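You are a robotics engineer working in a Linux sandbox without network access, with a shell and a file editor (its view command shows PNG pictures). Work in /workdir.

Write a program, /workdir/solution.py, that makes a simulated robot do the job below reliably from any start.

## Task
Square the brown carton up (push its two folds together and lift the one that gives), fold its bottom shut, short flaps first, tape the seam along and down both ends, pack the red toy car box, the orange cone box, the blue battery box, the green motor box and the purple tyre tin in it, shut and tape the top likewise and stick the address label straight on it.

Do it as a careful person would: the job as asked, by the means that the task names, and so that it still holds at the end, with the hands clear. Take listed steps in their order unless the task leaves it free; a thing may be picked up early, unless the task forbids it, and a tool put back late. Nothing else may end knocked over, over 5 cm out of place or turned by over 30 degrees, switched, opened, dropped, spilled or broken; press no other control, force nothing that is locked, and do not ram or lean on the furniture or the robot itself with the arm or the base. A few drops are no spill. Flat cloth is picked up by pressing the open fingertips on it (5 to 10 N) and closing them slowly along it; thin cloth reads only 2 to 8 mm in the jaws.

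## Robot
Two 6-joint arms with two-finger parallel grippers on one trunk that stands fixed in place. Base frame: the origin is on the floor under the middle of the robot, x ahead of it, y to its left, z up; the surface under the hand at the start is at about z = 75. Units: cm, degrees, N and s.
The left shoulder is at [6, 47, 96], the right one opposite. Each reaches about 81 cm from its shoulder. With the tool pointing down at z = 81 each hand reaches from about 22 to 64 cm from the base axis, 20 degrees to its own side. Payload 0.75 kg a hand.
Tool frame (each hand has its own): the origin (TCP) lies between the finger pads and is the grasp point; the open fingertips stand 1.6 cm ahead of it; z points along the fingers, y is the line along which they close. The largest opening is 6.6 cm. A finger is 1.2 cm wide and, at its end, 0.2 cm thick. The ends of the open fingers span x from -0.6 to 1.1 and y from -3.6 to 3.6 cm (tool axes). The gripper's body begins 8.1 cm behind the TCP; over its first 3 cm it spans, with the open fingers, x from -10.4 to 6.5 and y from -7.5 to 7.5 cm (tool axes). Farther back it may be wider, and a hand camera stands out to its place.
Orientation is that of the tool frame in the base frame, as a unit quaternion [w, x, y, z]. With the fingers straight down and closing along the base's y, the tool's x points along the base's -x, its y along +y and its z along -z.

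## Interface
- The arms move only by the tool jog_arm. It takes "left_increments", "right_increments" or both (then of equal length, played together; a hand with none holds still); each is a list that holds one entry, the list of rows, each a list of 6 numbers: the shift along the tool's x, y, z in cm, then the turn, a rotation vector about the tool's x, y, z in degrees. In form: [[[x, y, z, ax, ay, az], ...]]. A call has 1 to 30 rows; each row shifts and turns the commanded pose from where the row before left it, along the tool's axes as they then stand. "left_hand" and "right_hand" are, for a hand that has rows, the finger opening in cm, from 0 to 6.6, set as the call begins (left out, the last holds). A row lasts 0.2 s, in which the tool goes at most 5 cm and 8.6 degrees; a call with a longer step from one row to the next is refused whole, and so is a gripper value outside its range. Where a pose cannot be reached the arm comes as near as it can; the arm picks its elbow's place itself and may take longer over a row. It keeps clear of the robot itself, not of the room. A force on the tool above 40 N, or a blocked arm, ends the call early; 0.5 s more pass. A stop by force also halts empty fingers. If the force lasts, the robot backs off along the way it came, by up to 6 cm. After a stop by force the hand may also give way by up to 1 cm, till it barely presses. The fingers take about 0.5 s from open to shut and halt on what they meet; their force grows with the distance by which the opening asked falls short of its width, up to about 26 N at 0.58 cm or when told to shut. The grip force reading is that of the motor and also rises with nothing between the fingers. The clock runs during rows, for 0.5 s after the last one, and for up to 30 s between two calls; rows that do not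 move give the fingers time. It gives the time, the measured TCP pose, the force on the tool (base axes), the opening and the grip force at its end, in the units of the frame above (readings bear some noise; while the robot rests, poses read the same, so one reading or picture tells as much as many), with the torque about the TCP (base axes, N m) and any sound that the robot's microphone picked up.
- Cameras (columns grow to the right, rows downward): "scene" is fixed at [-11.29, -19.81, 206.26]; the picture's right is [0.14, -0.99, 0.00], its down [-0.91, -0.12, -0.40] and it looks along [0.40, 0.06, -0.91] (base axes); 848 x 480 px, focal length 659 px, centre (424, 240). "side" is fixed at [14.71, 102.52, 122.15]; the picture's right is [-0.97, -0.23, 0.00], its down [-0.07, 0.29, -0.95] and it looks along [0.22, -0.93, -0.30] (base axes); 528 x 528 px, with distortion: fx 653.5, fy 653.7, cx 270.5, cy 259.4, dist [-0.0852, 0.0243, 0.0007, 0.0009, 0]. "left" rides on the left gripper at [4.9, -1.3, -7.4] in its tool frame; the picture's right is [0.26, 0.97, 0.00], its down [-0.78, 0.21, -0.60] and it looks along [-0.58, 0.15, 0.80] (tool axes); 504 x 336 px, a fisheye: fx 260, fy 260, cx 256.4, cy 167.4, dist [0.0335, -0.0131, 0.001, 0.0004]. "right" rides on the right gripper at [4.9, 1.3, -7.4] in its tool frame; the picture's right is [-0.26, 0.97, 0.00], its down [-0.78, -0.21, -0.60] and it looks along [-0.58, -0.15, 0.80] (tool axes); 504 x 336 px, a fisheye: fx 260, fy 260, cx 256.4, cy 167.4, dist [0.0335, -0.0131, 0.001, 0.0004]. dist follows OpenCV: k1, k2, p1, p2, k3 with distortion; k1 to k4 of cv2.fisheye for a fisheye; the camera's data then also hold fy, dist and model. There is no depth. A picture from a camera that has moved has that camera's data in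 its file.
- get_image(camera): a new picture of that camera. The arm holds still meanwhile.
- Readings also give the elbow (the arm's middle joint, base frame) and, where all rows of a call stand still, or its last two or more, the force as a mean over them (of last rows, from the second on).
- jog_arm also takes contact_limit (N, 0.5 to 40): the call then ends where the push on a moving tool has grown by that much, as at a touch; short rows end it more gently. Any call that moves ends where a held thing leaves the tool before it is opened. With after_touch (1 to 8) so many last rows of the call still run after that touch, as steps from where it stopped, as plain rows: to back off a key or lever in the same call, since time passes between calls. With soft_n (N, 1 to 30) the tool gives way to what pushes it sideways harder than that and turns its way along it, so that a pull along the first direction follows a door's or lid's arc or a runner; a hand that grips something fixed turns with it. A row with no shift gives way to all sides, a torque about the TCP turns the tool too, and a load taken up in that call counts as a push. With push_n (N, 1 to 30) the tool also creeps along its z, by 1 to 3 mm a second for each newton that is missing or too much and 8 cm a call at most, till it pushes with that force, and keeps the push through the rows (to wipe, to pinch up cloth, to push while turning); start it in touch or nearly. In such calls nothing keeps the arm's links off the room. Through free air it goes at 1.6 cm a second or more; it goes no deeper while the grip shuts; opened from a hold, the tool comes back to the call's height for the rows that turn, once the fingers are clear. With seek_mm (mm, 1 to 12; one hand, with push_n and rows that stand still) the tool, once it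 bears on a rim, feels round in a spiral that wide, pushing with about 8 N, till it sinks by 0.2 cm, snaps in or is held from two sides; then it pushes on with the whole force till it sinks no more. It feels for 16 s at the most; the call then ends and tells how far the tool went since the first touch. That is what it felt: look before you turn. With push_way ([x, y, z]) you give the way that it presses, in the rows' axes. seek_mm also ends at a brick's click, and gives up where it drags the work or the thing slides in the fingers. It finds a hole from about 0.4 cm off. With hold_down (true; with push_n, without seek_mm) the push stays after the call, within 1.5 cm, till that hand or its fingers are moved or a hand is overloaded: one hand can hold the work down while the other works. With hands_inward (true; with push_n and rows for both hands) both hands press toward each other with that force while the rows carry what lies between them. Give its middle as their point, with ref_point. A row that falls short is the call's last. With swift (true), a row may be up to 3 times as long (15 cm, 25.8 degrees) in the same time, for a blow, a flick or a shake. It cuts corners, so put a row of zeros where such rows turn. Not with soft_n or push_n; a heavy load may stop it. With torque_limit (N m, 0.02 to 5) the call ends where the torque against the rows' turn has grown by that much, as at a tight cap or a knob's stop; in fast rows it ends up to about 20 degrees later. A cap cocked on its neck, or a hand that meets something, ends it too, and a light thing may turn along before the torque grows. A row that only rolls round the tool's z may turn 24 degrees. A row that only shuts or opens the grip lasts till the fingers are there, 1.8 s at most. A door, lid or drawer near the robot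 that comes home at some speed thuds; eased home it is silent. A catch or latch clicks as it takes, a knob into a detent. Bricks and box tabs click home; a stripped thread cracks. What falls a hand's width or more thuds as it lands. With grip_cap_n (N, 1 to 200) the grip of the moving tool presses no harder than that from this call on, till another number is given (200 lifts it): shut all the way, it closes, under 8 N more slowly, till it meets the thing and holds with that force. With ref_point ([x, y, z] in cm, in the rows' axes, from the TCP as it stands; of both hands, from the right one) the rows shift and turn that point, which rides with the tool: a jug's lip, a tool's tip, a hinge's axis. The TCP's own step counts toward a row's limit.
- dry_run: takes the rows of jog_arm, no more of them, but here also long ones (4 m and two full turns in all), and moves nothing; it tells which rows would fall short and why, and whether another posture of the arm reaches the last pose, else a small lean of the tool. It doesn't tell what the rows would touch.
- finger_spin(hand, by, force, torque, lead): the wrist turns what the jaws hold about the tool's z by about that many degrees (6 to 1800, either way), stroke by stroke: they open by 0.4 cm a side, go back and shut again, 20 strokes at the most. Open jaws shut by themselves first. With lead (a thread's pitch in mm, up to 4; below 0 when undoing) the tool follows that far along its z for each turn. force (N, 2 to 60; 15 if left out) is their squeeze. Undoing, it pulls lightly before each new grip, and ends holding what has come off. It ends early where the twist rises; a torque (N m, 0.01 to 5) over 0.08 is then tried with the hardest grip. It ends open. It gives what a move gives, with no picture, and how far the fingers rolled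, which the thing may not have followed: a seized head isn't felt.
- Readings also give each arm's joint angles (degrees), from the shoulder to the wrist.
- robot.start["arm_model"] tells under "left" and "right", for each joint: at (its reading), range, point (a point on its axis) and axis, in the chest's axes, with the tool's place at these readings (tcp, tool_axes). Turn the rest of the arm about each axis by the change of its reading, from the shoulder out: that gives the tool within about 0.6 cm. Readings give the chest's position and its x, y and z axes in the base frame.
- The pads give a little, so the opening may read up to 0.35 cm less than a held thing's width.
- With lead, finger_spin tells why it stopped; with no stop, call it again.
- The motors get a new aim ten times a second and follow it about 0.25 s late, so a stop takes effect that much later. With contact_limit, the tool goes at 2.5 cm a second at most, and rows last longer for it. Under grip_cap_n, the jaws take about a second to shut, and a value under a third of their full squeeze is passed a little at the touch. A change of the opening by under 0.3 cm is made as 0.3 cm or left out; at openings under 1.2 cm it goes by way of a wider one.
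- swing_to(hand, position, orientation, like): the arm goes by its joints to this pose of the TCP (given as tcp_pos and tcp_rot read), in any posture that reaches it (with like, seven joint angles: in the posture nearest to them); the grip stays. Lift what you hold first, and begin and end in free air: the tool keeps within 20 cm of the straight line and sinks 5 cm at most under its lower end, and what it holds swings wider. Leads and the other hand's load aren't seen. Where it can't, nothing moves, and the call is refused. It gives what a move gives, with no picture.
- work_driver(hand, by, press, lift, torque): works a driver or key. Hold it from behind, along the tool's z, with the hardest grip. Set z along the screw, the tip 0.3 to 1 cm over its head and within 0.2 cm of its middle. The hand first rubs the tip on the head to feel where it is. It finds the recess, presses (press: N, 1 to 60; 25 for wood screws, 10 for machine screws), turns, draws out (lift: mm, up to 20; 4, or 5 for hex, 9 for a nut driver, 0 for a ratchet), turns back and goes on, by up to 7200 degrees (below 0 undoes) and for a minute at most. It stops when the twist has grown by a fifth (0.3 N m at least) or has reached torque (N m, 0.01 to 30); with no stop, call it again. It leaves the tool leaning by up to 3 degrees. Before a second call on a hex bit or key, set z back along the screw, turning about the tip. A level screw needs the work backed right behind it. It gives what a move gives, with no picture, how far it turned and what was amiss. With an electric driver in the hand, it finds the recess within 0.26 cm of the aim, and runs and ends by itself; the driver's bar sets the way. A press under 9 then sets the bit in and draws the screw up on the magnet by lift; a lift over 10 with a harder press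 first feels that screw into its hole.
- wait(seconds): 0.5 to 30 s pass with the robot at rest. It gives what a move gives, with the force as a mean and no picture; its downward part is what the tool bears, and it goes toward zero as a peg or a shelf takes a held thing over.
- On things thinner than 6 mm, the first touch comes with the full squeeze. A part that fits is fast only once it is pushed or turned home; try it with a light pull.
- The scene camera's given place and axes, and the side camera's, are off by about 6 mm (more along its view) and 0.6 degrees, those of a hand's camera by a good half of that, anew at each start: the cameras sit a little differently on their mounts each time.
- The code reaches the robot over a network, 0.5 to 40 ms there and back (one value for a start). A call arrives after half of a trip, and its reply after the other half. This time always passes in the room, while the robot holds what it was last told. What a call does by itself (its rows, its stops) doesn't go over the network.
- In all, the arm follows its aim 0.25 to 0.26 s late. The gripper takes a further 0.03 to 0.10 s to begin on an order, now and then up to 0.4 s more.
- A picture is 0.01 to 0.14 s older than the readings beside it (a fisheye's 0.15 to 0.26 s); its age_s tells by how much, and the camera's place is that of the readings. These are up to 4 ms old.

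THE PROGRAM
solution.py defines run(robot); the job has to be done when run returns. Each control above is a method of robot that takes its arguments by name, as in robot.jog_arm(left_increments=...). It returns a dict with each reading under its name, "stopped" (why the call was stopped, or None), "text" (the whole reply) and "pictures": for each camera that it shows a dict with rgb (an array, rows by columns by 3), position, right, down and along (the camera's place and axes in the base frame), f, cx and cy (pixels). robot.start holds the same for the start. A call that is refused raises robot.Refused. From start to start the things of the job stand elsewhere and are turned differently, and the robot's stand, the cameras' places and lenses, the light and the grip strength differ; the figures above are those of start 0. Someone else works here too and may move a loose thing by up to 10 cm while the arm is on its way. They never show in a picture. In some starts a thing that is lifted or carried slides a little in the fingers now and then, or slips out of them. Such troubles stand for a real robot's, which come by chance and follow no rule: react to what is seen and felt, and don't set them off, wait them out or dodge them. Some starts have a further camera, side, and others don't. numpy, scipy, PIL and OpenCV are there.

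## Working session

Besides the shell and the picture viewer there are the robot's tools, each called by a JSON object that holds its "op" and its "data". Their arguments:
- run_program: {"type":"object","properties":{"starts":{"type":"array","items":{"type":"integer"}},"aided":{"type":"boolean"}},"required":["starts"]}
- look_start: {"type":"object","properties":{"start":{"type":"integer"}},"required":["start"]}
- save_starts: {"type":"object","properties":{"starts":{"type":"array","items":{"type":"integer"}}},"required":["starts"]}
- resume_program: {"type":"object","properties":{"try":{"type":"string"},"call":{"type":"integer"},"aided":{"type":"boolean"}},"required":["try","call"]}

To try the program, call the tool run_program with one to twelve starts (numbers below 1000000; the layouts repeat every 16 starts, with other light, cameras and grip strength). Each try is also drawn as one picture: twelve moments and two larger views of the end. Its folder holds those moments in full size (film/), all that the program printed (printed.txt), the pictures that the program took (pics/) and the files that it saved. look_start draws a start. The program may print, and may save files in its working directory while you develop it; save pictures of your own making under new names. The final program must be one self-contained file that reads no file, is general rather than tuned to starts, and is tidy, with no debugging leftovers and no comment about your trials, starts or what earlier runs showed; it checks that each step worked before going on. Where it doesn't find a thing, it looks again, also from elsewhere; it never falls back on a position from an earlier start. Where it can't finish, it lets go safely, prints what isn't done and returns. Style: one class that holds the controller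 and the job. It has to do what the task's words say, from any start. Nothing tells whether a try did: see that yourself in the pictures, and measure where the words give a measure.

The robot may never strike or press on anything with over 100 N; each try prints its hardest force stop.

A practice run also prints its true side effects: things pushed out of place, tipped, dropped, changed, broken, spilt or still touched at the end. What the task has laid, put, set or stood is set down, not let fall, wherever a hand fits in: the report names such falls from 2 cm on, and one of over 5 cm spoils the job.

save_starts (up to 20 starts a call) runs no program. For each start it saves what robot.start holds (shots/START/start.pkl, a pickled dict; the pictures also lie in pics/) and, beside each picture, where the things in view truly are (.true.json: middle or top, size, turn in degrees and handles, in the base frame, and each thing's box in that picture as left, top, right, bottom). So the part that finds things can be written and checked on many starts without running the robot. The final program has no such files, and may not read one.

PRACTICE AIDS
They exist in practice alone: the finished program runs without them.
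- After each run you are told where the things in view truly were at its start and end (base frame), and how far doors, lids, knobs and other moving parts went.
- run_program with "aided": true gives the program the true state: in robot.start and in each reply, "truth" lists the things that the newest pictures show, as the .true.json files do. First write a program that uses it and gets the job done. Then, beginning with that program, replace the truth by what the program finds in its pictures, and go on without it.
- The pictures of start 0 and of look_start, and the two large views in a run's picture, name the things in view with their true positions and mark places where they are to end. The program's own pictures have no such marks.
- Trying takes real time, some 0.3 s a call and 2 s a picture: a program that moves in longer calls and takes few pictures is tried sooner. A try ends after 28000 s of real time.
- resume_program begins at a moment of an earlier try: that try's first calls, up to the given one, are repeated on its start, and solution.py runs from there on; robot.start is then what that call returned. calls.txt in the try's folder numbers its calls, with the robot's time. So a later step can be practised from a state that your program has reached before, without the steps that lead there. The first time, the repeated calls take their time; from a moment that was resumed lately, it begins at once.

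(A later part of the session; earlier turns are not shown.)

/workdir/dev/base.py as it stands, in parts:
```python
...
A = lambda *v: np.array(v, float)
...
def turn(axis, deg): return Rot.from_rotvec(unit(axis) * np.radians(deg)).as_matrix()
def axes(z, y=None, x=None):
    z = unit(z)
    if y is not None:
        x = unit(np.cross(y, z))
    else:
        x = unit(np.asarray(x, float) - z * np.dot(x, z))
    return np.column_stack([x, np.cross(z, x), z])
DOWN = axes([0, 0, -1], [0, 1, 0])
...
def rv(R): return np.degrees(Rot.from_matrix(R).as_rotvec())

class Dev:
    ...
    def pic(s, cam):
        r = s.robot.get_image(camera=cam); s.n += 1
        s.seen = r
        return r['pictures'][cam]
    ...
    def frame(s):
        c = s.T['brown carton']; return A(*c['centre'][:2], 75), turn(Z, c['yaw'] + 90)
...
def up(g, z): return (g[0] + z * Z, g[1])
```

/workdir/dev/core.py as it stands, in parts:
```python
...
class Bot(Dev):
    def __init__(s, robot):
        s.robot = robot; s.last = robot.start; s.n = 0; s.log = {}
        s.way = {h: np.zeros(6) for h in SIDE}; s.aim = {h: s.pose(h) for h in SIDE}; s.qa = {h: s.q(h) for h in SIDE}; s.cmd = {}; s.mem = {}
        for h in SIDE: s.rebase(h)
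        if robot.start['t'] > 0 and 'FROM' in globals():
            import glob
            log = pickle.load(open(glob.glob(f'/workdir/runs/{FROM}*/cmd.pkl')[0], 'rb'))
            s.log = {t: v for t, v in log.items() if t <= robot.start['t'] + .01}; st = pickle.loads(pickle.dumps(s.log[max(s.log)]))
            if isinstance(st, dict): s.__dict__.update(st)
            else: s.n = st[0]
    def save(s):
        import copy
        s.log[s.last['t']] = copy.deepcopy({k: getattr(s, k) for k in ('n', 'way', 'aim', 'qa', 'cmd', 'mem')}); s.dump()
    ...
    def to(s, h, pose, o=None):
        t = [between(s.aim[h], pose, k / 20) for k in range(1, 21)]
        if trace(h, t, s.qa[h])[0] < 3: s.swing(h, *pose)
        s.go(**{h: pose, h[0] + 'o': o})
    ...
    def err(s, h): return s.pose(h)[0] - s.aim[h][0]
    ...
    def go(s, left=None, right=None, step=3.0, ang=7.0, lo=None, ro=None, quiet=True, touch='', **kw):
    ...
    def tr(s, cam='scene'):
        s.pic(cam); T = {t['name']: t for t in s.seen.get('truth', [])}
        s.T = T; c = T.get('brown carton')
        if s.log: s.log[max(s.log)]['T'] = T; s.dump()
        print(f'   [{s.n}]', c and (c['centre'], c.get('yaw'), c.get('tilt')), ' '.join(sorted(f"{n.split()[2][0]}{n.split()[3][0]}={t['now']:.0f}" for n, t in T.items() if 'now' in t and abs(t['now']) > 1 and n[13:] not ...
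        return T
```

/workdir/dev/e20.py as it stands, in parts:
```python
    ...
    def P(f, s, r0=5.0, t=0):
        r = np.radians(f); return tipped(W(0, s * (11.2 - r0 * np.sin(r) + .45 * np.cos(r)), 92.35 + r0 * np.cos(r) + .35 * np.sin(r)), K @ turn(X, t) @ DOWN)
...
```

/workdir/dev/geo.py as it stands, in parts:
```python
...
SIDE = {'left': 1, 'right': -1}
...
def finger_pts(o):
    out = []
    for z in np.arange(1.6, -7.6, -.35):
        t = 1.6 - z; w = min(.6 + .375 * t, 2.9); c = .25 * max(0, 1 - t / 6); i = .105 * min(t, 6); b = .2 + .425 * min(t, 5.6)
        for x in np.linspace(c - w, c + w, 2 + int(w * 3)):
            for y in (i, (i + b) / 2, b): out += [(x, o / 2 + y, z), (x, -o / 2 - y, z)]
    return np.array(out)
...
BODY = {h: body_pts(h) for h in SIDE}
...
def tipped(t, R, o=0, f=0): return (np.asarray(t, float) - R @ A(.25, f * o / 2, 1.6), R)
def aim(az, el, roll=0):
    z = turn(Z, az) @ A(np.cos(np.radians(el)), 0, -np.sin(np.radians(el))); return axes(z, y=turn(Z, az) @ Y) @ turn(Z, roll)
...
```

View /workdir/v/a.png

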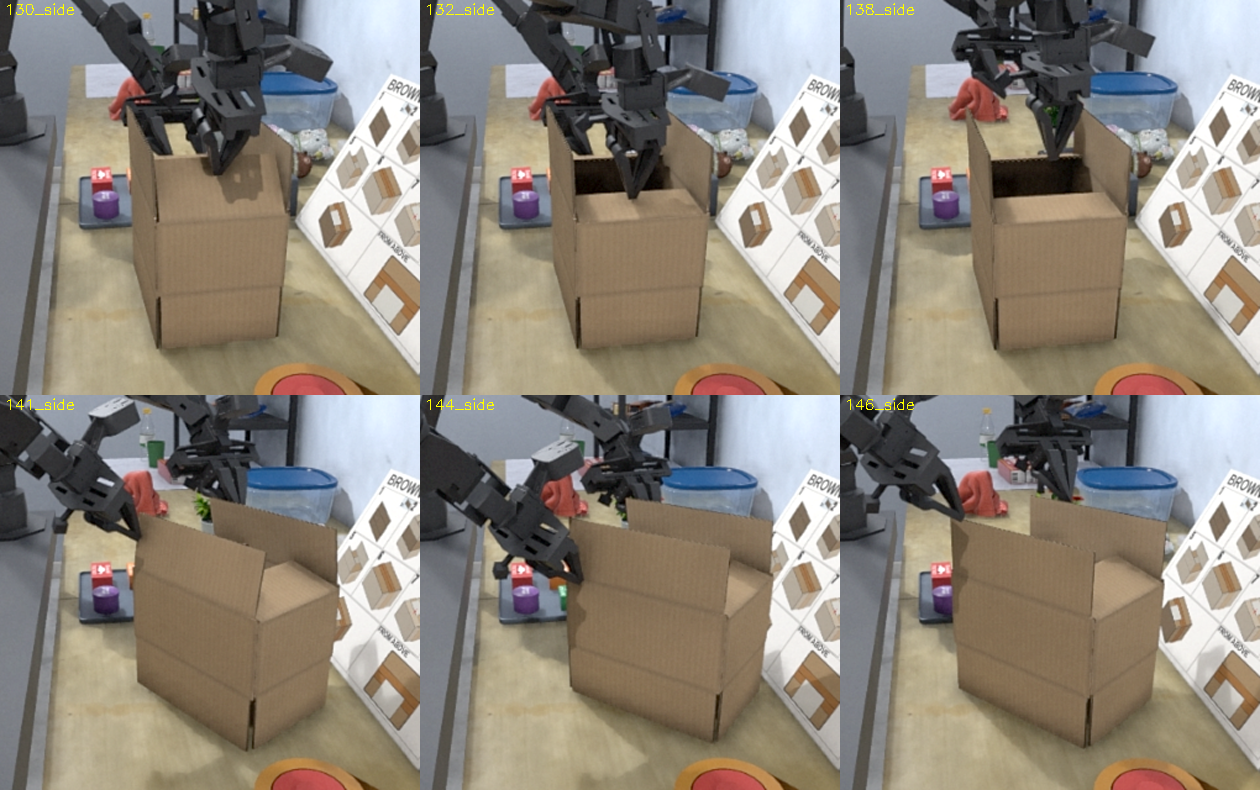

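```bash
cd /workdir
cat > dev/e21.py <<'E'
FROM='035'
def run(robot):
    d = Bot(robot); d.tr('side'); c, K = d.frame()
    W = lambda x, y, z: c + K @ A(x + 7.7, y, z - 75)
    RB = K @ aim(-85, 50); RF = K @ aim(0, 35)
    B = lambda v, z=99: tipped(W(v, 3, z), RB)
    F = lambda v, z=99: tipped(W(-v, 3.5, z), RF)
    d.go(left=[B(11, 104), B(11, 104), B(10)], right=[tipped(W(-3, -5, 103), K @ aim(20, 60)), F(11, 104), F(9.5)], lo=0, ro=6.6, quiet=False)
    for v in (7.5, 6.5, 5.7, 5, 4.3, 3.6):
        d.go(left=[B(v + .7)] * 3, right=[F(v)] * 3, step=.5, quiet=False, touch='lr'); T = d.tr('side')
        if np.linalg.norm(d.err('left')) + np.linalg.norm(d.err('right')) > 5.5: break
    d.last = robot.wait(seconds=5); d.tr('side')
E
dev/b core turnlib e21; sed -n 104,107p runs/035*/calls.txt; dev/mock 128
```

```text
104 129.0 s jog_arm
105 130.7 s jog_arm
106 130.7 s get_image
107 132.1 s jog_arm
   LIMIT left -99 [ 44.  40.  48.  29.  56. -44.]
```

```bash
cd /workdir; sed -i 's/aim(-85, 50)/aim(-80, 40)/' dev/e21.py; dev/b core turnlib e21; dev/mock 130.7
```

```text
mock ok
```

{"op": "resume_program", "data": {"try": "runs/035_start11", "call": 105, "aided": true}}

```text
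start 11: the program ran to its end; ended at 148 s after 16 calls; force stops 0; side effects: parcel front bottom is still touched; parcel back bottom is still touched; picture: runs/036_start11/film.png
truly, at the start (base frame, cm): brown carton middle [41.1, -3.0, 75.2], turned -92.0 degrees; red toy car box middle [27.7, 29.3, 77.2], turned -90.0 degrees; brown carton inside top [36.6, -2.9, 82.8], turned -92.0 degrees; orange cone box middle [35.1, 29.7, 77.0], turned -90.0 degrees; blue battery box middle [42.0, 26.5, 77.2], turned -90.0 degrees; green motor box middle [36.1, 18.5, 76.9], turned -90.0 degrees; purple tyre tin middle [28.1, 18.1, 77.2], turned -90.0 degrees; address label middle [53.8, 17.8, 82.5], turned -86.0 degrees; grey order tray middle [34.5, 24.5, 75.6], turned -90.0 degrees; brown carton left bottom flap middle [32.7, 0.8, 75.8], turned to 0.0 degrees (shut 90.0, open 0.0); brown carton front bottom flap middle [32.2, -2.7, 75.2], turned to 0.0 degrees (shut 90.0, open 0.0); brown carton left wall middle [41.2, 0.5, 75.8], turned to 2.0 degrees (shut 90.0, open 0.0); label feeder middle [56.4, 18.0, 78.7], turned -86.0 degrees; remote control middle [56.2, 44.0, 76.3], turned -86.0 degrees; brown carton back bottom flap middle [31.8, -17.7, 76.1], turned to 0.0 degrees (shut 90.0, open 0.0); brown carton left top flap middle [49.7, 0.2, 75.8], turned to 0.0 degrees (shut 90.0, open 0.0)
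truly, at the end (base frame, cm): brown carton middle [37.9, -18.2, 87.6], turned -63.0 degrees; red toy car box middle [27.7, 29.3, 77.2], turned -90.0 degrees; brown carton inside top [44.8, -14.8, 92.1], turned -63.0 degrees; orange cone box middle [35.1, 29.8, 77.0], turned -90.0 degrees; blue battery box middle [42.0, 26.6, 77.2], turned -90.0 degrees; green motor box middle [36.1, 18.6, 76.9], turned -90.0 degrees; purple tyre tin middle [28.2, 18.1, 77.2], turned -90.0 degrees; address label middle [53.8, 17.8, 82.5], turned -86.0 degrees; brown carton back bottom flap middle [51.0, -11.7, 96.5], turned to 10.6 degrees (shut 90.0, open 0.0); brown carton left bottom flap middle [41.4, -8.1, 93.4], turned to 74.7 degrees (shut 90.0, open 0.0); brown carton front bottom flap middle [38.5, -17.9, 96.5], turned to 10.6 degrees (shut 90.0, open 0.0); brown carton left wall middle [39.8, -4.8, 87.7], turned to 89.9 degrees (shut 90.0, open 0.0); brown carton back wall middle [51.7, -11.4, 87.7], turned to 90.1 degrees (shut 90.0, open 0.0); brown carton right bottom flap middle [48.1, -21.5, 93.4], turned to 74.7 degrees (shut 90.0, open 0.0); brown carton left top flap middle [39.8, -4.8, 79.2], turned to -0.0 degrees (shut 90.0, open 0.0); brown carton back top flap middle [51.6, -11.4, 78.8], turned to 1.5 degrees (shut 90.0, open 0.0)
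truly, parts that move: brown carton left bottom flap turns from 90 (shut) to 0 (open) degrees: 0 at the start, 0 to 99.9 on the way, 74.7 at the end; brown carton front bottom flap turns from 90 (shut) to 0 (open) degrees: 0 at the start, -1.4 to 10.6 on the way, 10.6 at the end; brown carton left wall turns from 90 (shut) to 0 (open) degrees: 2 at the start, 2 to 89.9 on the way, 89.9 at the end; brown carton back bottom flap turns from 90 (shut) to 0 (open) degrees: 0 at the start, -0.1 to 10.6 on the way, 10.6 at the end; brown carton left top flap turns from 90 (shut) to 0 (open) degrees: 0 at the start, 0 to 0 on the way, -0 at the end; brown carton back wall turns from 90 (shut) to 0 (open) degrees: 92.6 at the start, 90.1 to 92.8 on the way, 90.1 at the end; brown carton right bottom flap turns from 90 (shut) to 0 (open) degrees: -0 at the start, -0 to 115.5 on the way, 74.7 at the end; brown carton right wall turns from 90 (shut) to 0 (open) degrees: 87.4 at the start, 87.2 to 87.4 on the way, 87.2 at the end
   [103] ([32.2, -11.3, 87.6], -87.0, 90) fb=-1 lb=74 rb=116 rw=87 
#104 l p=[ 49.4  -6.5 100.6] e=[-0.1 -0.1  0.4] r=[-1  0  0] F=[ 12 -10   0] o=0.0 j=[ 44  45  44  33  50 -46] 
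#104 r p=[ 29.   -8.2 100. ] e=[-0.  -0.2 -0.1] r=[0 0 0] F=[0 2 3] o=6.6 j=[ 80  11 104 -60  66 104] 
#105 l p=[47.8 -6.3 99.9] e=[ 0.2  0.1 -0.3] r=[0 0 0] F=[ 11 -11   1] o=0.0 j=[ 45  42  51  33  47 -46] 
#105 r p=[ 30.8  -7.6 100.2] e=[-0.2  0.2  0.1] r=[0 0 0] F=[-3 -6  0] o=6.6 j=[ 78  12 103 -62  64 103] 
   [106] ([31.8, -15.2, 87.6], -86.0, 90) bb=1 lb=74 rb=79 
#107 l p=[47.2 -6.1 99.9] e=[ 0.5  0.4 -0.3] r=[0 0 0] F=[ 14 -10   1] o=0.0 j=[ 46  40  55  33  45 -46] 
#107 r p=[ 31.7  -7.6 100.1] e=[-0.3  0.2 -0. ] r=[0 0 0] F=[-5 -8  0] o=6.6 j=[ 76  12 102 -62  63 102] 
   [108] ([35.2, -18.7, 87.6], -71.0, 90) bb=5 fb=4 lb=74 rb=75 
#109 l p=[46.7 -5.9 99.9] e=[ 0.9  0.7 -0.3] r=[ 0 -1  1] F=[14 -8 -1] o=0.0 j=[ 46  38  57  33  44 -47] 
#109 r p=[ 32.5  -7.5 100.2] e=[-0.3  0.3  0.1] r=[0 0 0] F=[-6 -9  0] o=6.6 j=[ 75  13 101 -62  62 101] 
   [110] ([35.3, -18.7, 87.6], -71.0, 90) bb=9 fb=9 lb=74 rb=73 
#111 l p=[46.8 -5.4 99.9] e=[ 1.6  1.2 -0.3] r=[ 1 -1  1] F=[17 -7  0] o=0.0 j=[ 46  37  60  33  42 -47] 
#111 r p=[ 32.8  -7.3 100.1] e=[-0.7  0.4  0. ] r=[0 0 0] F=[-11 -10   0] o=6.6 j=[ 75  13 101 -62  62 101] 
   [112] ([36.0, -18.6, 87.6], -69.0, 90) bb=9 fb=10 lb=74 rb=73 
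#113 l p=[47.  -4.9 99.9] e=[ 2.5  1.7 -0.3] r=[ 0 -1  2] F=[22 -4  0] o=0.0 j=[ 46  36  61  33  41 -47] 
#113 r p=[ 33.2  -7.2 100.2] e=[-1.   0.5  0. ] r=[1 0 0] F=[-15 -12   2] o=6.6 j=[ 74  14 100 -61  61 101] 
   [114] ([36.7, -18.5, 87.7], -67.0, 90) bb=10 bt=1 fb=10 lb=74 rb=73 
#115 l p=[ 47.1  -4.3 100. ] e=[ 3.3  2.3 -0.3] r=[ 1 -2  3] F=[24 -2  0] o=0.0 j=[ 45  35  63  33  40 -48] 
#115 r p=[ 33.6  -7.1 100.2] e=[-1.3  0.6  0. ] r=[1 1 0] F=[-20 -15   3] o=6.6 j=[ 74  14 100 -61  61 100] 
   [116] ([37.6, -18.3, 87.7], -64.0, 90) bb=10 bt=1 fb=10 lb=74 rb=74 
   [117] ([37.9, -18.2, 87.6], -63.0, 90) bb=11 bt=2 fb=11 lb=75 rb=75
```

```bash
cd /workdir
sed -i 's/^            s.log = {t: v for t, v in log.items()/            s.log = {t: v for t, v in log.items()/' dev/core.py
python3 - <<'E'
s=open('/workdir/dev/core.py').read()
s=s.replace("""            else: s.n = st[0]
""","""            else: s.n = st[0]
            s.n = globals().get('CALL', s.n)
""")
open('/workdir/dev/core.py','w').write(s)
E
cat > dev/e22.py <<'E'
FROM='035'; CALL=107
def run(robot):
    d = Bot(robot); d.tr('side'); c, K = d.frame()
    W = lambda x, y, z: c + K @ A(x + 7.7, y, z - 75)
    def L(f, s, y, R, r0=5.5):
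        r = np.radians(f); return tipped(W(s * (7.7 - r0 * np.sin(r) + .8 * np.cos(r)), y, 92.75 + r0 * np.cos(r) + .3 * np.sin(r)), K @ R)
    RB = aim(-80, 40); RF = aim(10, 45); V = lambda z: tipped(W(-.3, 0, z), K @ DOWN)
    d.go(left=[up(L(-25, 1, 6, RB), 6), L(-20, 1, 6, RB)], right=[V(97), V(91.4)], lo=0, ro=1.5, step=2, quiet=False)
    d.go(right=[d.aim['right']] * 4, ro=6.6, quiet=False, touch='r'); d.tr('side'); d.pic('right')
    d.go(right=V(89.5), step=.5, quiet=False, touch='r'); d.tr('side')
    d.go(left=[L(f, 1, 6, RB) for f in range(-10, 36, 5)], quiet=False, touch='l'); T = d.tr('side')
    d.go(right=[V(89.5)] * 3 + [V(102), tipped(W(-8, -6, 104), K @ aim(10, 65))], ro=0, quiet=False); d.tr('side')
    d.go(left=[L(f, 1, 6, RB, np.interp(f, [40, 90], [5.5, 4.5])) for f in range(45, 106, 10)], quiet=False, touch='l'); d.tr('side'); c, K = d.frame()
    d.go(right=[up(L(-25, -1, 0, RF), 5), L(-25, -1, 0, RF)])
    for f0, f1 in ((-15, 45), (55, 95)):
        d.go(right=[L(f, -1, np.interp(f, [30, 90], [0, -3]), RF, np.interp(f, [40, 90], [5.5, 4.5])) for f in range(f0, f1 + 1, 10)], quiet=False, touch='r'); d.tr('side')
    d.go(left=[L(50, 1, 6, RB), up(L(30, 1, 8, RB), 3)], right=[L(50, -1, -2, RF), up(L(0, -1, -4, RF), 3)]); d.tr('side'); d.tr('left')
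E
dev/b core turnlib e22; sed -n 107,108p runs/035*/calls.txt; dev/mock 132.1
```

```text
107 132.1 s jog_arm
108 132.1 s get_image
mock ok
```

{"op": "resume_program", "data": {"try": "runs/035_start11", "call": 107, "aided": true}}

```text
start 11: the program ran to its end; ended at 153 s after 21 calls; force stops 0; side effects: none; picture: runs/037_start11/film.png
truly, at the start (base frame, cm): brown carton middle [41.1, -3.0, 75.2], turned -92.0 degrees; red toy car box middle [27.7, 29.3, 77.2], turned -90.0 degrees; brown carton inside top [36.6, -2.9, 82.8], turned -92.0 degrees; orange cone box middle [35.1, 29.7, 77.0], turned -90.0 degrees; blue battery box middle [42.0, 26.5, 77.2], turned -90.0 degrees; green motor box middle [36.1, 18.5, 76.9], turned -90.0 degrees; purple tyre tin middle [28.1, 18.1, 77.2], turned -90.0 degrees; address label middle [53.8, 17.8, 82.5], turned -86.0 degrees; grey order tray middle [34.5, 24.5, 75.6], turned -90.0 degrees; brown carton left bottom flap middle [32.7, 0.8, 75.8], turned to 0.0 degrees (shut 90.0, open 0.0); brown carton front bottom flap middle [32.2, -2.7, 75.2], turned to 0.0 degrees (shut 90.0, open 0.0); brown carton left wall middle [41.2, 0.5, 75.8], turned to 2.0 degrees (shut 90.0, open 0.0); label feeder middle [56.4, 18.0, 78.7], turned -86.0 degrees; remote control middle [56.2, 44.0, 76.3], turned -86.0 degrees; brown carton back bottom flap middle [31.8, -17.7, 76.1], turned to 0.0 degrees (shut 90.0, open 0.0); brown carton left top flap middle [49.7, 0.2, 75.8], turned to 0.0 degrees (shut 90.0, open 0.0)
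truly, at the end (base frame, cm): brown carton middle [34.4, -15.0, 87.6], turned -22.0 degrees; red toy car box middle [27.7, 29.3, 77.2], turned -90.0 degrees; brown carton inside top [37.3, -7.9, 92.1], turned -22.0 degrees; orange cone box middle [35.1, 29.8, 77.0], turned -90.0 degrees; blue battery box middle [42.0, 26.6, 77.2], turned -90.0 degrees; green motor box middle [36.1, 18.6, 76.9], turned -90.0 degrees; purple tyre tin middle [28.2, 18.1, 77.2], turned -90.0 degrees; address label middle [53.8, 17.8, 82.5], turned -86.0 degrees; brown carton back bottom flap middle [40.7, -1.1, 96.5], turned to 0.8 degrees (shut 90.0, open 0.0); brown carton front bottom flap middle [34.4, -15.0, 96.5], turned to 0.8 degrees (shut 90.0, open 0.0); brown carton left bottom flap middle [30.6, -5.4, 93.2], turned to 77.4 degrees (shut 90.0, open 0.0); brown carton back wall middle [40.7, -1.0, 87.6], turned to 92.5 degrees (shut 90.0, open 0.0); brown carton right bottom flap middle [44.7, -10.8, 93.7], turned to 69.0 degrees (shut 90.0, open 0.0); brown carton left wall middle [27.2, -3.8, 87.6], turned to 87.5 degrees (shut 90.0, open 0.0); brown carton right wall middle [47.9, -12.2, 87.6], turned to 87.5 degrees (shut 90.0, open 0.0); brown carton back top flap middle [40.7, -1.1, 78.8], turned to 1.3 degrees (shut 90.0, open 0.0)
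truly, parts that move: brown carton left bottom flap turns from 90 (shut) to 0 (open) degrees: 0 at the start, 0 to 102.7 on the way, 77.4 at the end; brown carton front bottom flap turns from 90 (shut) to 0 (open) degrees: 0 at the start, -1.3 to 14.9 on the way, 0.8 at the end; brown carton left wall turns from 90 (shut) to 0 (open) degrees: 2 at the start, 2 to 88.1 on the way, 87.5 at the end; brown carton back bottom flap turns from 90 (shut) to 0 (open) degrees: 0 at the start, -0.1 to 9.5 on the way, 0.8 at the end; brown carton left top flap turns from 90 (shut) to 0 (open) degrees: 0 at the start, 0 to 0 on the way, 0 at the end; brown carton right bottom flap turns from 90 (shut) to 0 (open) degrees: 115.5 at the start, 69 to 120.7 on the way, 69 at the end; brown carton right wall turns from 90 (shut) to 0 (open) degrees: 87.2 at the start, 87.2 to 88.1 on the way, 87.5 at the end; brown carton back wall turns from 90 (shut) to 0 (open) degrees: 92.8 at the start, 91.9 to 92.8 on the way, 92.5 at the end
   [108] ([32.0, -11.6, 87.6], -88.0, 90) fb=-1 lb=74 rb=92 rw=87 
#109 l p=[49.4 -4.1 99.4] e=[-0.2 -0.1  0.4] r=[-1 -1  0] F=[ 7 -5  0] o=0.0 j=[ 42  41  55  38  47 -54] 
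#109 r p=[ 39.7 -11.3  93.4] e=[0.  0.  0.3] r=[0 0 0] F=[2 1 3] o=1.5 j=[47 28 74  0 77 45] 
#110 r p=[ 39.8 -11.1  93.8] e=[0.2 0.2 0.8] r=[ 1  0 -1] F=[-4 -5 10] o=5.8 j=[47 29 72  0 78 46] 
   [111] ([31.8, -10.1, 87.6], -88.0, 90) bb=3 fb=-1 lb=69 rb=87 rw=88 
#113 r p=[ 39.6 -11.2  91.3] e=[-0.   0.1  0.2] r=[0 0 0] F=[2 1 5] o=6.5 j=[47 30 75  0 75 45] 
   [114] ([31.7, -10.0, 88.9], -87.0, 90) bb=2 fb=-1 lb=94 rb=121 rw=88 
#115 l p=[45.  -3.7 98.9] e=[0.5 0.4 0.3] r=[0 0 1] F=[10 -7  2] o=0.0 j=[ 45  33  70  40  40 -54] 
   [116] ([30.8, -11.2, 88.2], -76.0, 85) bb=7 fb=-1 lb=103 rb=121 rw=87 
#117 r p=[ 31.7 -17.2 105.5] e=[ 0.2  0.5 -0.1] r=[ 0  1 -1] F=[3 6 2] o=0.0 j=[ 58  -5 100 -19  69  51] 
   [118] ([30.5, -12.9, 87.6], -68.0, 90) bb=2 fb=-1 lb=92 rb=91 rw=87 
#119 l p=[43.  -4.4 97. ] e=[ 0.6 -0.2  3.9] r=[-4  0  2] F=[ 4  3 29] o=0.0 j=[ 47  31  78  50  31 -63] 
   [120] ([29.6, -13.5, 87.6], -65.0, 90) bb=3 bt=-1 fb=-1 lb=91 rb=91 rw=87 
#122 r p=[ 31.6 -13.1  98.3] e=[-0.5  0.3  0.2] r=[0 0 1] F=[-7 -2  4] o=0.0 j=[ 61  -6 124 -44  26  60] 
   [123] ([30.8, -13.4, 88.0], -63.0, 91) bb=5 bt=2 fb=15 lb=91 rb=91 rw=87 
#124 r p=[ 33.6 -14.9  93.9] e=[-0.6 -0.1 -0.1] r=[0 0 0] F=[-11  -5   3] o=0.0 j=[ 56  -2 129 -56  17  70] 
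   [125] ([34.4, -14.7, 87.7], -53.0, 90) bb=10 bt=8 fb=4 lb=83 rb=86 
   [127] ([34.4, -15.0, 87.6], -22.0, 90) bt=1 lb=77 rb=69 rw=88 
   [128] ([34.4, -15.0, 87.6], -22.0, 90) bt=1 lb=77 rb=69 rw=88
```

```bash
cd /workdir; dev/m 3 420 side/1,2,3,4,5/130,100,470,420 right/0
```

```text
/workdir/runs/037_start11 6 (790, 1260, 3)
```

View /workdir/v/a.png

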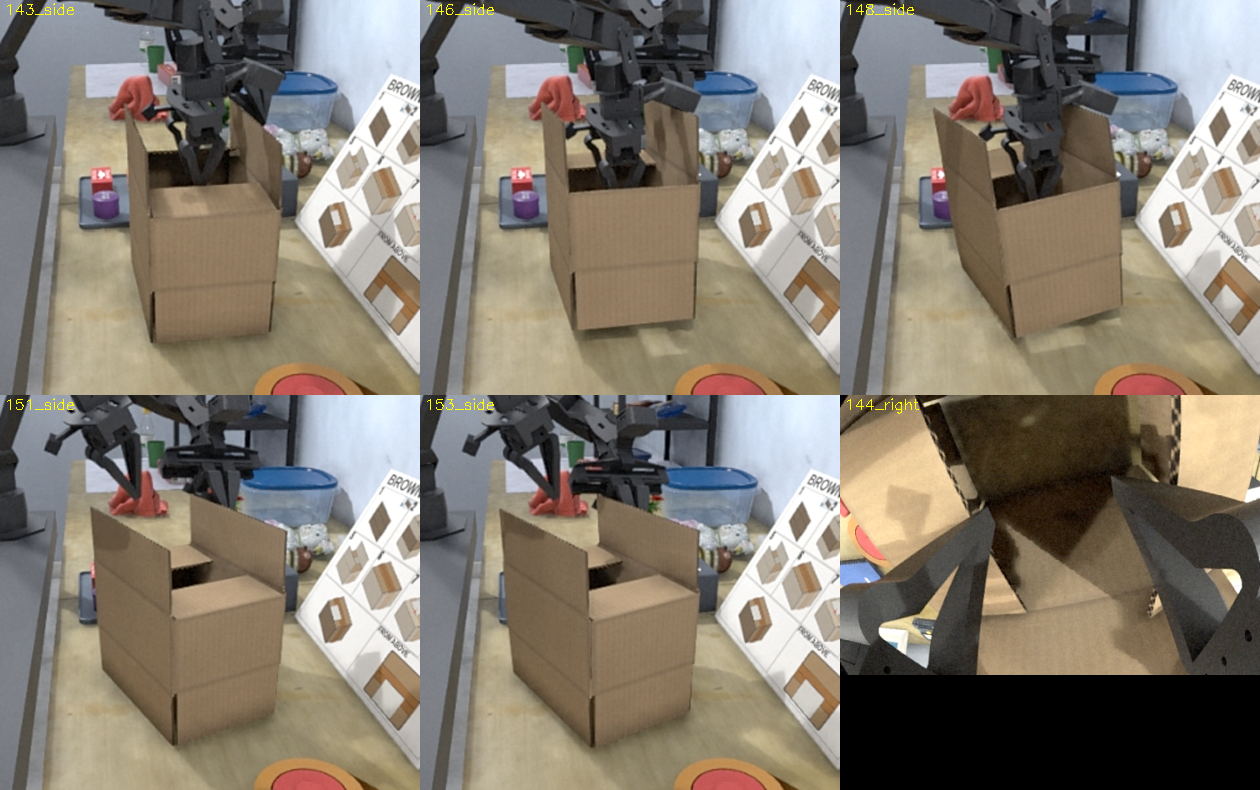

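```bash
cd /workdir
cat > dev/e23.py <<'E'
FROM='035'; CALL=107
def run(robot):
    d = Bot(robot); d.tr('side'); c, K = d.frame()
    W = lambda x, y, z: c + K @ A(x + 7.7, y, z - 75)
    Q = lambda z: tipped(W(0, 7, z), K @ turn(X, 10) @ DOWN)
    d.go(left=tipped(A(38, 14, 100), aim(-90, 35)), right=[Q(99), Q(95)], ro=0)
    d.go(right=Q(89.9), step=1, touch='r'); d.tr('side'); d.go(right=[Q(95), up(Q(101.5), 0)], step=2); d.tr('side'); c, K = d.frame()
    C = c + K @ A(7.7, 0, 0); R0 = axes(A(0, .36, -1), y=-X)
    G = lambda C, K, out=0: (C + K @ (A(7.7, -1, 23.3) - out * R0[:, 2]), K @ R0)
    d.go(right=[G(C, K, 5), G(C, K)], ro=4, step=2); d.go(right=[d.aim['right']] * 4, ro=0, touch='r')
    a0 = rv(K)[2]; E = A(42, -12, 75)
    d.go(right=[G(C + (E - C) * t, turn(Z, a0 + (-90 - a0) * t)) for t in np.linspace(.1, 1, 10)], ang=5, touch='r', quiet=False)
    d.go(right=[d.aim['right']] * 3, ro=3); d.go(right=G(E, turn(Z, -90), 5)); d.tr('side')
    c, K = d.frame(); C = c + K @ A(7.7, 0, 0); K = K @ turn(Z, 90)
    def L(h, f, x, r0=5.5):
        s = SIDE[h]; r = np.radians(f); el = np.interp(f, [0, 90], [25, 42])
        return tipped(C + K @ A(x, s * (7.7 - r0 * np.sin(r) + .8 * np.cos(r)), 17.75 + r0 * np.cos(r) + .6 * np.sin(r)), K @ aim(-90 * s, el))
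    d.to('right', up(L('right', -30, 0), 5), 5); d.go(left=L('left', -20, 0), right=L('right', -20, 0), lo=5, ro=5, quiet=False)
    for f0, f1 in ((-10, 20), (30, 60), (70, 100)):
        d.go(**{h: [L(h, f, 0, np.interp(f, [40, 90], [5.5, 5])) for f in range(f0, f1 + 1, 5)] for h in SIDE}, quiet=False, touch='lr'); d.tr('side')
E
dev/b core turnlib e23; dev/mock 132.1
```

```text
Traceback (most recent call last):
  File "/workdir/dev/mock", line 33, in <module>
    run(M()); print('mock ok')
    ~~~^^^^^
  File "<string>", line 306, in run
  File "<string>", line 217, in to
  File "<string>", line 270, in swing
TypeError: 'NoneType' object is not subscriptable
```

```bash
cd /workdir; cat >> dev/core.py <<'E'
    def stand(s, C, K, cam='side'):
        """true centre on the table and axes (x along the seam) of the standing carton, nearest to the expected ones"""
        if 'MOCK' in globals(): return C, K
        T = s.tr(cam); c = T['brown carton inside']; a = rv(K)[2]; b = c['yaw']
        return A(*c['top'][:2], 75), turn(Z, a + (b - a + 90) % 180 - 90)
E
sed -i "s/; d.go(right=G(E, turn(Z, -90), 5)); d.tr('side')/; d.go(right=G(E, turn(Z, -90), 5))/; s/    c, K = d.frame(); C = c + K @ A(7.7, 0, 0); K = K @ turn(Z, 90)/    C, K = d.stand(E, np.eye(3))/" dev/e23.py; dev/b core turnlib e23; dev/mock 132.1
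```

```text
mock ok
```

{"op": "resume_program", "data": {"try": "runs/035_start11", "call": 107, "aided": true}}

```text
start 11: the program ran to its end; ended at 161 s after 20 calls; force stops 0; side effects: parcel back bottom is still touched; parcel front bottom is still touched; picture: runs/038_start11/film.png
truly, at the start (base frame, cm): brown carton middle [41.1, -3.0, 75.2], turned -92.0 degrees; red toy car box middle [27.7, 29.3, 77.2], turned -90.0 degrees; brown carton inside top [36.6, -2.9, 82.8], turned -92.0 degrees; orange cone box middle [35.1, 29.7, 77.0], turned -90.0 degrees; blue battery box middle [42.0, 26.5, 77.2], turned -90.0 degrees; green motor box middle [36.1, 18.5, 76.9], turned -90.0 degrees; purple tyre tin middle [28.1, 18.1, 77.2], turned -90.0 degrees; address label middle [53.8, 17.8, 82.5], turned -86.0 degrees; grey order tray middle [34.5, 24.5, 75.6], turned -90.0 degrees; brown carton left bottom flap middle [32.7, 0.8, 75.8], turned to 0.0 degrees (shut 90.0, open 0.0); brown carton front bottom flap middle [32.2, -2.7, 75.2], turned to 0.0 degrees (shut 90.0, open 0.0); brown carton left wall middle [41.2, 0.5, 75.8], turned to 2.0 degrees (shut 90.0, open 0.0); label feeder middle [56.4, 18.0, 78.7], turned -86.0 degrees; remote control middle [56.2, 44.0, 76.3], turned -86.0 degrees; brown carton back bottom flap middle [31.8, -17.7, 76.1], turned to 0.0 degrees (shut 90.0, open 0.0); brown carton left top flap middle [49.7, 0.2, 75.8], turned to 0.0 degrees (shut 90.0, open 0.0)
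truly, at the end (base frame, cm): brown carton middle [41.9, -4.1, 87.7], turned 176.0 degrees; red toy car box middle [27.7, 29.3, 77.2], turned -90.0 degrees; brown carton inside top [41.4, -11.8, 92.2], turned 176.0 degrees; orange cone box middle [35.1, 29.8, 77.0], turned -90.0 degrees; blue battery box middle [42.0, 26.6, 77.2], turned -90.0 degrees; green motor box middle [36.1, 18.6, 76.9], turned -90.0 degrees; purple tyre tin middle [28.2, 18.1, 77.2], turned -90.0 degrees; address label middle [53.8, 17.8, 82.5], turned -86.0 degrees; brown carton back bottom flap middle [40.3, -19.4, 96.5], turned to 1.7 degrees (shut 90.0, open 0.0); brown carton front bottom flap middle [41.8, -4.4, 96.6], turned to 2.9 degrees (shut 90.0, open 0.0); brown carton back wall middle [40.3, -19.4, 87.6], turned to 92.0 degrees (shut 90.0, open 0.0); brown carton left bottom flap middle [48.6, -12.2, 93.3], turned to 76.3 degrees (shut 90.0, open 0.0); brown carton left wall middle [52.3, -12.5, 87.7], turned to 88.0 degrees (shut 90.0, open 0.0); brown carton right bottom flap middle [33.2, -11.4, 94.4], turned to 57.9 degrees (shut 90.0, open 0.0); brown carton back top flap middle [40.3, -19.4, 78.8], turned to -0.0 degrees (shut 90.0, open 0.0); brown carton front top flap middle [41.9, -4.2, 78.9], turned to 1.4 degrees (shut 90.0, open 0.0)
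truly, parts that move: brown carton left bottom flap turns from 90 (shut) to 0 (open) degrees: 0 at the start, 0 to 137.5 on the way, 76.3 at the end; brown carton front bottom flap turns from 90 (shut) to 0 (open) degrees: 0 at the start, -1.3 to 6.8 on the way, 2.9 at the end; brown carton left wall turns from 90 (shut) to 0 (open) degrees: 2 at the start, 2 to 88.8 on the way, 88 at the end; brown carton back bottom flap turns from 90 (shut) to 0 (open) degrees: 0 at the start, -1 to 3.2 on the way, 1.7 at the end; brown carton left top flap turns from 90 (shut) to 0 (open) degrees: 0 at the start, 0 to 0 on the way, -0 at the end; brown carton right bottom flap turns from 90 (shut) to 0 (open) degrees: 115.5 at the start, 57.8 to 115.5 on the way, 57.9 at the end; brown carton right wall turns from 90 (shut) to 0 (open) degrees: 87.2 at the start, 86.4 to 88.8 on the way, 88.8 at the end; brown carton back wall turns from 90 (shut) to 0 (open) degrees: 92.8 at the start, 91.2 to 93.6 on the way, 92 at the end
   [108] ([32.0, -11.6, 87.6], -88.0, 90) fb=-1 lb=74 rb=92 rw=87 
   [111] ([32.1, -11.5, 87.6], -87.0, 90) fb=-1 lb=138 rb=58 
   [113] ([32.1, -11.5, 87.6], -87.0, 90) fb=-1 lb=134 rb=58 rw=86 
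#116 r p=[ 40.9 -19.8  98.1] e=[-0.1 -0.1 -0.2] r=[0 0 0] F=[6 4 0] o=0.2 j=[ 44   9  96 -15  62  50] 
   [119] ([40.2, -3.5, 87.6], -177.0, 90) fb=-1 lb=76 rb=58 rw=87 
#121 l p=[39.8  0.8 98.7] e=[-0.1  0.3  0.1] r=[0 0 0] F=[-5  5  0] o=5.0 j=[  40   22   96   83   42 -105] 
#121 r p=[ 41.2 -22.8  98.7] e=[ 0.1 -0.   0. ] r=[0 0 0] F=[ 1 -2  3] o=5.0 j=[  10   12  113   72   71 -120] 
#122 l p=[41.1 -2.6 99.2] e=[1.1 0.7 0.1] r=[ 0 -1  1] F=[-6 18  1] o=5.0 j=[ 44  27  85  71  38 -91] 
#122 r p=[ 41.5 -20.1  98.8] e=[ 0.6 -1.1 -0.3] r=[-1  0 -1] F=[  0 -14  -3] o=5.0 j=[  15   11  110   70   65 -114] 
   [123] ([40.2, -3.3, 87.6], -179.0, 90) bb=3 fb=7 lb=76 rb=58 rw=89 
#124 l p=[44.7 -3.2 97.2] e=[4.4 3.3 0.2] r=[ 1 -2  4] F=[ 4 -2  1] o=5.0 j=[ 43  33  74  52  39 -73] 
#124 r p=[ 44.5 -21.2  96.5] e=[ 3.7 -5.5 -0.6] r=[-2 -2 -6] F=[ 3 -1  1] o=5.0 j=[  15   13  107   62   58 -107] 
   STOP 124 stopped in row 7 (right hand): the arm was blocked (hand on something outsi
   [125] ([41.6, -4.3, 87.7], 177.0, 90) bb=2 fb=5 lb=76 rb=58 
#126 l p=[45.4 -3.  96.4] e=[5.1 4.5 2.7] r=[-3 -2  4] F=[ 5 -3  1] o=5.0 j=[ 43  34  72  47  40 -68] 
#126 r p=[ 44.5 -21.1  95.8] e=[ 3.8 -6.4  2.1] r=[ 2 -2 -7] F=[2 0 0] o=5.0 j=[  16   14  107   60   56 -105] 
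   STOP 126 stopped in row 6 (right hand): the arm was blocked (hand on something outsi
   [127] ([41.9, -4.1, 87.7], 176.0, 90) bb=2 fb=3 ft=1 lb=76 rb=58
```

```bash
cd /workdir
cat > /tmp/s.py <<'E'
exec(open('/workdir/dev/view.py').read())
def cloud(o): return np.vstack([finger_pts(o), BODY['right']])
def ev(P):
    ins = np.abs(P[:,1])<7.2; out=[]
    for s in (1,-1):
        a=11-s*P[:,0]; m=ins&(np.hypot(a,P[:,2])<7.6)
        out.append(np.degrees(np.arctan2(a[m],P[m,2])).max() if m.any() else 0)
    L=np.abs(P[:,0])<10.8
    q=P[L]; dz=np.maximum(q[:,2]-7.8,0); cr=np.hypot(np.abs(q[:,1]+7.7)-.18,dz).min()
    a=7.5-q[:,1]; z=q[:,2]-.1; m=(np.hypot(a,z)<7.9)&(z>0)
    th=np.degrees(np.arctan2(a[m],z[m])).min() if m.any() else 90
    return out[0],out[1],cr,th
res=[]
C=cloud(6.6)
for flip in (1,-1):
  for al in (20,24,28,32,36):
    for le in (-20,-10,0,10,20):
      for yw in (-20,-10,0,10,20):
        R=turn(X,le)@turn(Y,-al)@turn(Z,yw-90*flip)@DOWN
        Q=C@R.T; tips=[R@A(.25,f*3.3,1.6) for f in (1,-1)]; t=max(tips,key=lambda t:t[0]); Q=Q-t
        best=None
        for u in (4.4,4.8,5.2,5.6):
          for z in (0,-.4,-.8):
            f,n,_,_=ev(Q+A(u,-2,z))
            if min(f,n)<91: continue
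            for v in (-4.5,-3.5,-2.5,-1.5,-.5,.5,1.5):
                f,n,cr,th=ev(Q+A(u,v,z)); sc=min(cr,(th-38)/8,(u-3.4)*.8,(min(f,n)-86)/7)
                if best is None or sc>best[0]: best=(round(sc,2),flip,al,le,yw,u,v,z,round(f),round(n),round(cr,1),round(th))
        if best: res.append(best)
res.sort(reverse=True)
for r in res[:14]: print(*r)
E
time python3 /tmp/s.py
```

```text
0.95 1 20 10 0 5.2 -1.5 -0.4 95 94 1.0 64
0.73 1 24 10 0 5.6 -1.5 0 91 92 0.8 62
0.38 1 20 20 0 4.4 -0.5 0 92 99 0.4 59
0.33 1 20 20 10 5.2 0.5 0 92 93 0.3 54
0.25 1 20 10 -10 4.4 -1.5 0 91 96 0.2 48
0.13 -1 20 0 0 4.4 -1.5 -0.4 93 98 0.1 44
0.12 1 24 10 -10 5.6 -1.5 -0.4 96 96 0.1 42
0.08 1 28 20 10 4.4 -0.5 0 91 105 0.1 69
0.07 1 24 20 0 5.6 -0.5 0 92 95 0.1 59
0.07 1 24 0 0 4.4 -3.5 -0.8 97 104 0.5 39
0.07 -1 32 20 10 4.4 1.5 0 91 108 0.1 39
0.06 1 36 0 0 4.4 -4.5 -0.4 93 111 0.1 48
0.06 1 32 0 0 4.4 -4.5 -0.4 93 108 0.1 48
0.06 1 28 0 0 4.4 -4.5 -0.4 93 105 0.1 48
real	0m4.651s
user	0m4.670s
sys	0m0.076s
```

```bash
cd /workdir; sed -n 117,121p runs/038*/calls.txt; cat > dev/flaplib.py <<'E'
def holder(C, K, zh, u, z):
    """right hand over both short flaps; u, z: the upper fingertip"""
    R = K @ turn(X, 11) @ turn(Y, -23) @ turn(Z, -90) @ DOWN
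    return tipped(C + K @ A(u, -2.0, zh + z), R, 6.6, 1)
def flank(h, C, K, zh, f, u, press=.5, over=2.2, az=0):
    """the finger flanks on the edge of a long flap at angle f"""
    s = SIDE[h]; r = np.radians(f); el = np.interp(f, [10, 50, 65, 90], [0, 20, 20, 38]); R = aim(-90 * s + az, el)
    edge = A(u, s * (7.7 - 7.7 * np.sin(r)), zh + .45 + 7.7 * np.cos(r) - press)
    return (C + K @ (edge - R @ A(.75 + .375 * over, 0, 1.6 - over)), K @ R)
E
cat > dev/e24.py <<'E'
FROM='038'; CALL=118
def run(robot):
    d = Bot(robot); C, K = d.stand(A(40.6, -11.2, 75), np.eye(3)); zh = 17.35
    H = lambda u, z: holder(C, K, zh, u, z); B = lambda f, **k: flank('left', C, K, zh, f, -6.5, **k)
    d.to('right', H(6.2, 12), 6.6); d.to('left', B(0, press=-3), 0)
    d.go(right=H(6.2, 4.5)); d.go(right=H(5.2, -.7), step=.8, touch='r', quiet=False); d.tr('side'); d.pic('left')
    d.go(left=B(0, press=0), step=1, quiet=False)
    for f0, f1 in ((5, 25), (30, 50)):
        d.go(left=[B(f, over=np.interp(f, [10, 50], [2.5, 1.7])) for f in range(f0, f1 + 1, 5)], touch='l', quiet=False); T = d.tr('side')
        if 'MOCK' not in globals() and np.linalg.norm(d.err('left')) > 2.5: return
    d.go(right=[H(4, 5), H(1, 12)], quiet=False); d.tr('side')
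    d.go(left=[B(f, over=np.interp(f, [50, 65, 90], [1.7, 1.7, -2.2]), press=np.interp(f, [70, 90], [.5, 1.5])) for f in range(55, 91, 5)], touch='l', quiet=False)
    C, K = d.stand(C, K); D = lambda f, **k: flank('right', C, K, zh, f, 2, **k)
    d.to('right', D(0, press=-4), 3); d.go(right=D(0, press=0), step=1, quiet=False)
    for f0, f1 in ((5, 45), (50, 90)):
        d.go(right=[D(f, over=np.interp(f, [10, 65, 90], [2.5, 2, -2.2])) for f in range(f0, f1 + 1, 5)], touch='r', quiet=False); T = d.tr('side')
    d.go(right=D(30, press=-3), left=B(30, press=-3)); d.tr('side')
E
dev/b core turnlib flaplib e24
```

```text
117 148.8 s jog_arm
118 149.7 s jog_arm
119 149.7 s get_image
120 153.2 s jog_arm
121 154.8 s jog_arm
```

```bash
cd /workdir; sed -i 's/\[2.5, 2, -2.2\]))/[2.5, 2, -2.2]), press=np.interp(f, [70, 90], [.5, 1.2]))/' dev/e24.py; dev/b core turnlib flaplib e24; dev/mock 149.7
```

```text
   swing right [  13.   14.  111.   98.   79. -126.]
mock ok
```

{"op": "resume_program", "data": {"try": "runs/038_start11", "call": 118, "aided": true}}

```text
start 11: the program ran to its end; ended at 163 s after 12 calls; force stops 0; side effects: parcel left bottom is still touched; parcel right bottom is still touched; parcel front bottom is still touched; picture: runs/039_start11/film.png
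truly, at the start (base frame, cm): brown carton middle [41.1, -3.0, 75.2], turned -92.0 degrees; red toy car box middle [27.7, 29.3, 77.2], turned -90.0 degrees; brown carton inside top [36.6, -2.9, 82.8], turned -92.0 degrees; orange cone box middle [35.1, 29.7, 77.0], turned -90.0 degrees; blue battery box middle [42.0, 26.5, 77.2], turned -90.0 degrees; green motor box middle [36.1, 18.5, 76.9], turned -90.0 degrees; purple tyre tin middle [28.1, 18.1, 77.2], turned -90.0 degrees; address label middle [53.8, 17.8, 82.5], turned -86.0 degrees; grey order tray middle [34.5, 24.5, 75.6], turned -90.0 degrees; brown carton left bottom flap middle [32.7, 0.8, 75.8], turned to 0.0 degrees (shut 90.0, open 0.0); brown carton front bottom flap middle [32.2, -2.7, 75.2], turned to 0.0 degrees (shut 90.0, open 0.0); brown carton left wall middle [41.2, 0.5, 75.8], turned to 2.0 degrees (shut 90.0, open 0.0); label feeder middle [56.4, 18.0, 78.7], turned -86.0 degrees; remote control middle [56.2, 44.0, 76.3], turned -86.0 degrees; brown carton back bottom flap middle [31.8, -17.7, 76.1], turned to 0.0 degrees (shut 90.0, open 0.0); brown carton left top flap middle [49.7, 0.2, 75.8], turned to 0.0 degrees (shut 90.0, open 0.0)
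truly, at the end (base frame, cm): brown carton middle [38.5, -4.2, 87.6], turned -178.0 degrees; red toy car box middle [27.7, 29.3, 77.2], turned -90.0 degrees; brown carton inside top [38.7, -11.9, 92.1], turned -178.0 degrees; orange cone box middle [35.1, 29.8, 77.0], turned -90.0 degrees; blue battery box middle [42.0, 26.6, 77.2], turned -90.0 degrees; green motor box middle [36.1, 18.6, 76.9], turned -90.0 degrees; purple tyre tin middle [28.2, 18.1, 77.2], turned -90.0 degrees; address label middle [53.8, 17.8, 82.5], turned -86.0 degrees; brown carton left bottom flap middle [46.0, -11.7, 93.0], turned to 79.1 degrees (shut 90.0, open 0.0); brown carton front bottom flap middle [38.5, -5.0, 96.4], turned to 11.6 degrees (shut 90.0, open 0.0); brown carton back bottom flap middle [38.7, -19.6, 96.5], turned to -0.5 degrees (shut 90.0, open 0.0); brown carton right bottom flap middle [31.1, -12.2, 93.4], turned to 73.1 degrees (shut 90.0, open 0.0); brown carton left wall middle [49.8, -11.6, 87.6], turned to 89.3 degrees (shut 90.0, open 0.0); brown carton back wall middle [38.7, -19.6, 87.6], turned to 90.7 degrees (shut 90.0, open 0.0); brown carton right wall middle [27.4, -12.2, 87.6], turned to 89.3 degrees (shut 90.0, open 0.0); brown carton left top flap middle [49.8, -11.6, 79.1], turned to -0.0 degrees (shut 90.0, open 0.0)
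truly, parts that move: brown carton left bottom flap turns from 90 (shut) to 0 (open) degrees: 0 at the start, 0 to 137.5 on the way, 79.1 at the end; brown carton front bottom flap turns from 90 (shut) to 0 (open) degrees: 0 at the start, -1.3 to 11.6 on the way, 11.6 at the end; brown carton left wall turns from 90 (shut) to 0 (open) degrees: 2 at the start, 2 to 89.3 on the way, 89.3 at the end; brown carton back bottom flap turns from 90 (shut) to 0 (open) degrees: 0 at the start, -1 to 1.5 on the way, -0.5 at the end; brown carton left top flap turns from 90 (shut) to 0 (open) degrees: 0 at the start, 0 to 0 on the way, -0 at the end; brown carton right bottom flap turns from 90 (shut) to 0 (open) degrees: 115.5 at the start, 57.8 to 115.5 on the way, 73.1 at the end; brown carton right wall turns from 90 (shut) to 0 (open) degrees: 87.2 at the start, 86.4 to 89.3 on the way, 89.3 at the end; brown carton back wall turns from 90 (shut) to 0 (open) degrees: 92.8 at the start, 90.7 to 93.6 on the way, 90.7 at the end
   [119] ([40.2, -3.5, 87.6], -177.0, 90) fb=-1 lb=76 rb=58 rw=87 
#123 r p=[ 42.7 -13.4  92.9] e=[ 0.6 -0.1  1.1] r=[ 0 -1  0] F=[ 5  2 11] o=6.5 j=[ 46  16  99 -13  41 144] 
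   [124] ([39.0, -3.5, 87.6], -178.0, 90) fb=-1 lb=78 rb=72 rw=87 
#126 l p=[ 33.7  -4.3 102.2] e=[0.  0.1 0.1] r=[0 0 0] F=[1 0 2] o=0.0 j=[  50   24  105  130   52 -143] 
#127 l p=[ 33.9  -7.8 101.6] e=[ 0.1 -0.1  0.8] r=[-1  0  0] F=[-5  8  6] o=0.0 j=[  52   27   96  122   41 -134] 
   [128] ([38.6, -3.7, 87.6], -178.0, 90) fb=8 lb=79 rb=73 rw=89 
#129 l p=[ 34.6 -10.2 101.1] e=[ 0.6 -0.   2.6] r=[-3 -2  0] F=[-5 12 13] o=0.0 j=[  54   29   86   97   30 -110] 
   [130] ([38.5, -4.2, 87.6], -178.0, 90) fb=12 lb=79 rb=73 rw=89
```

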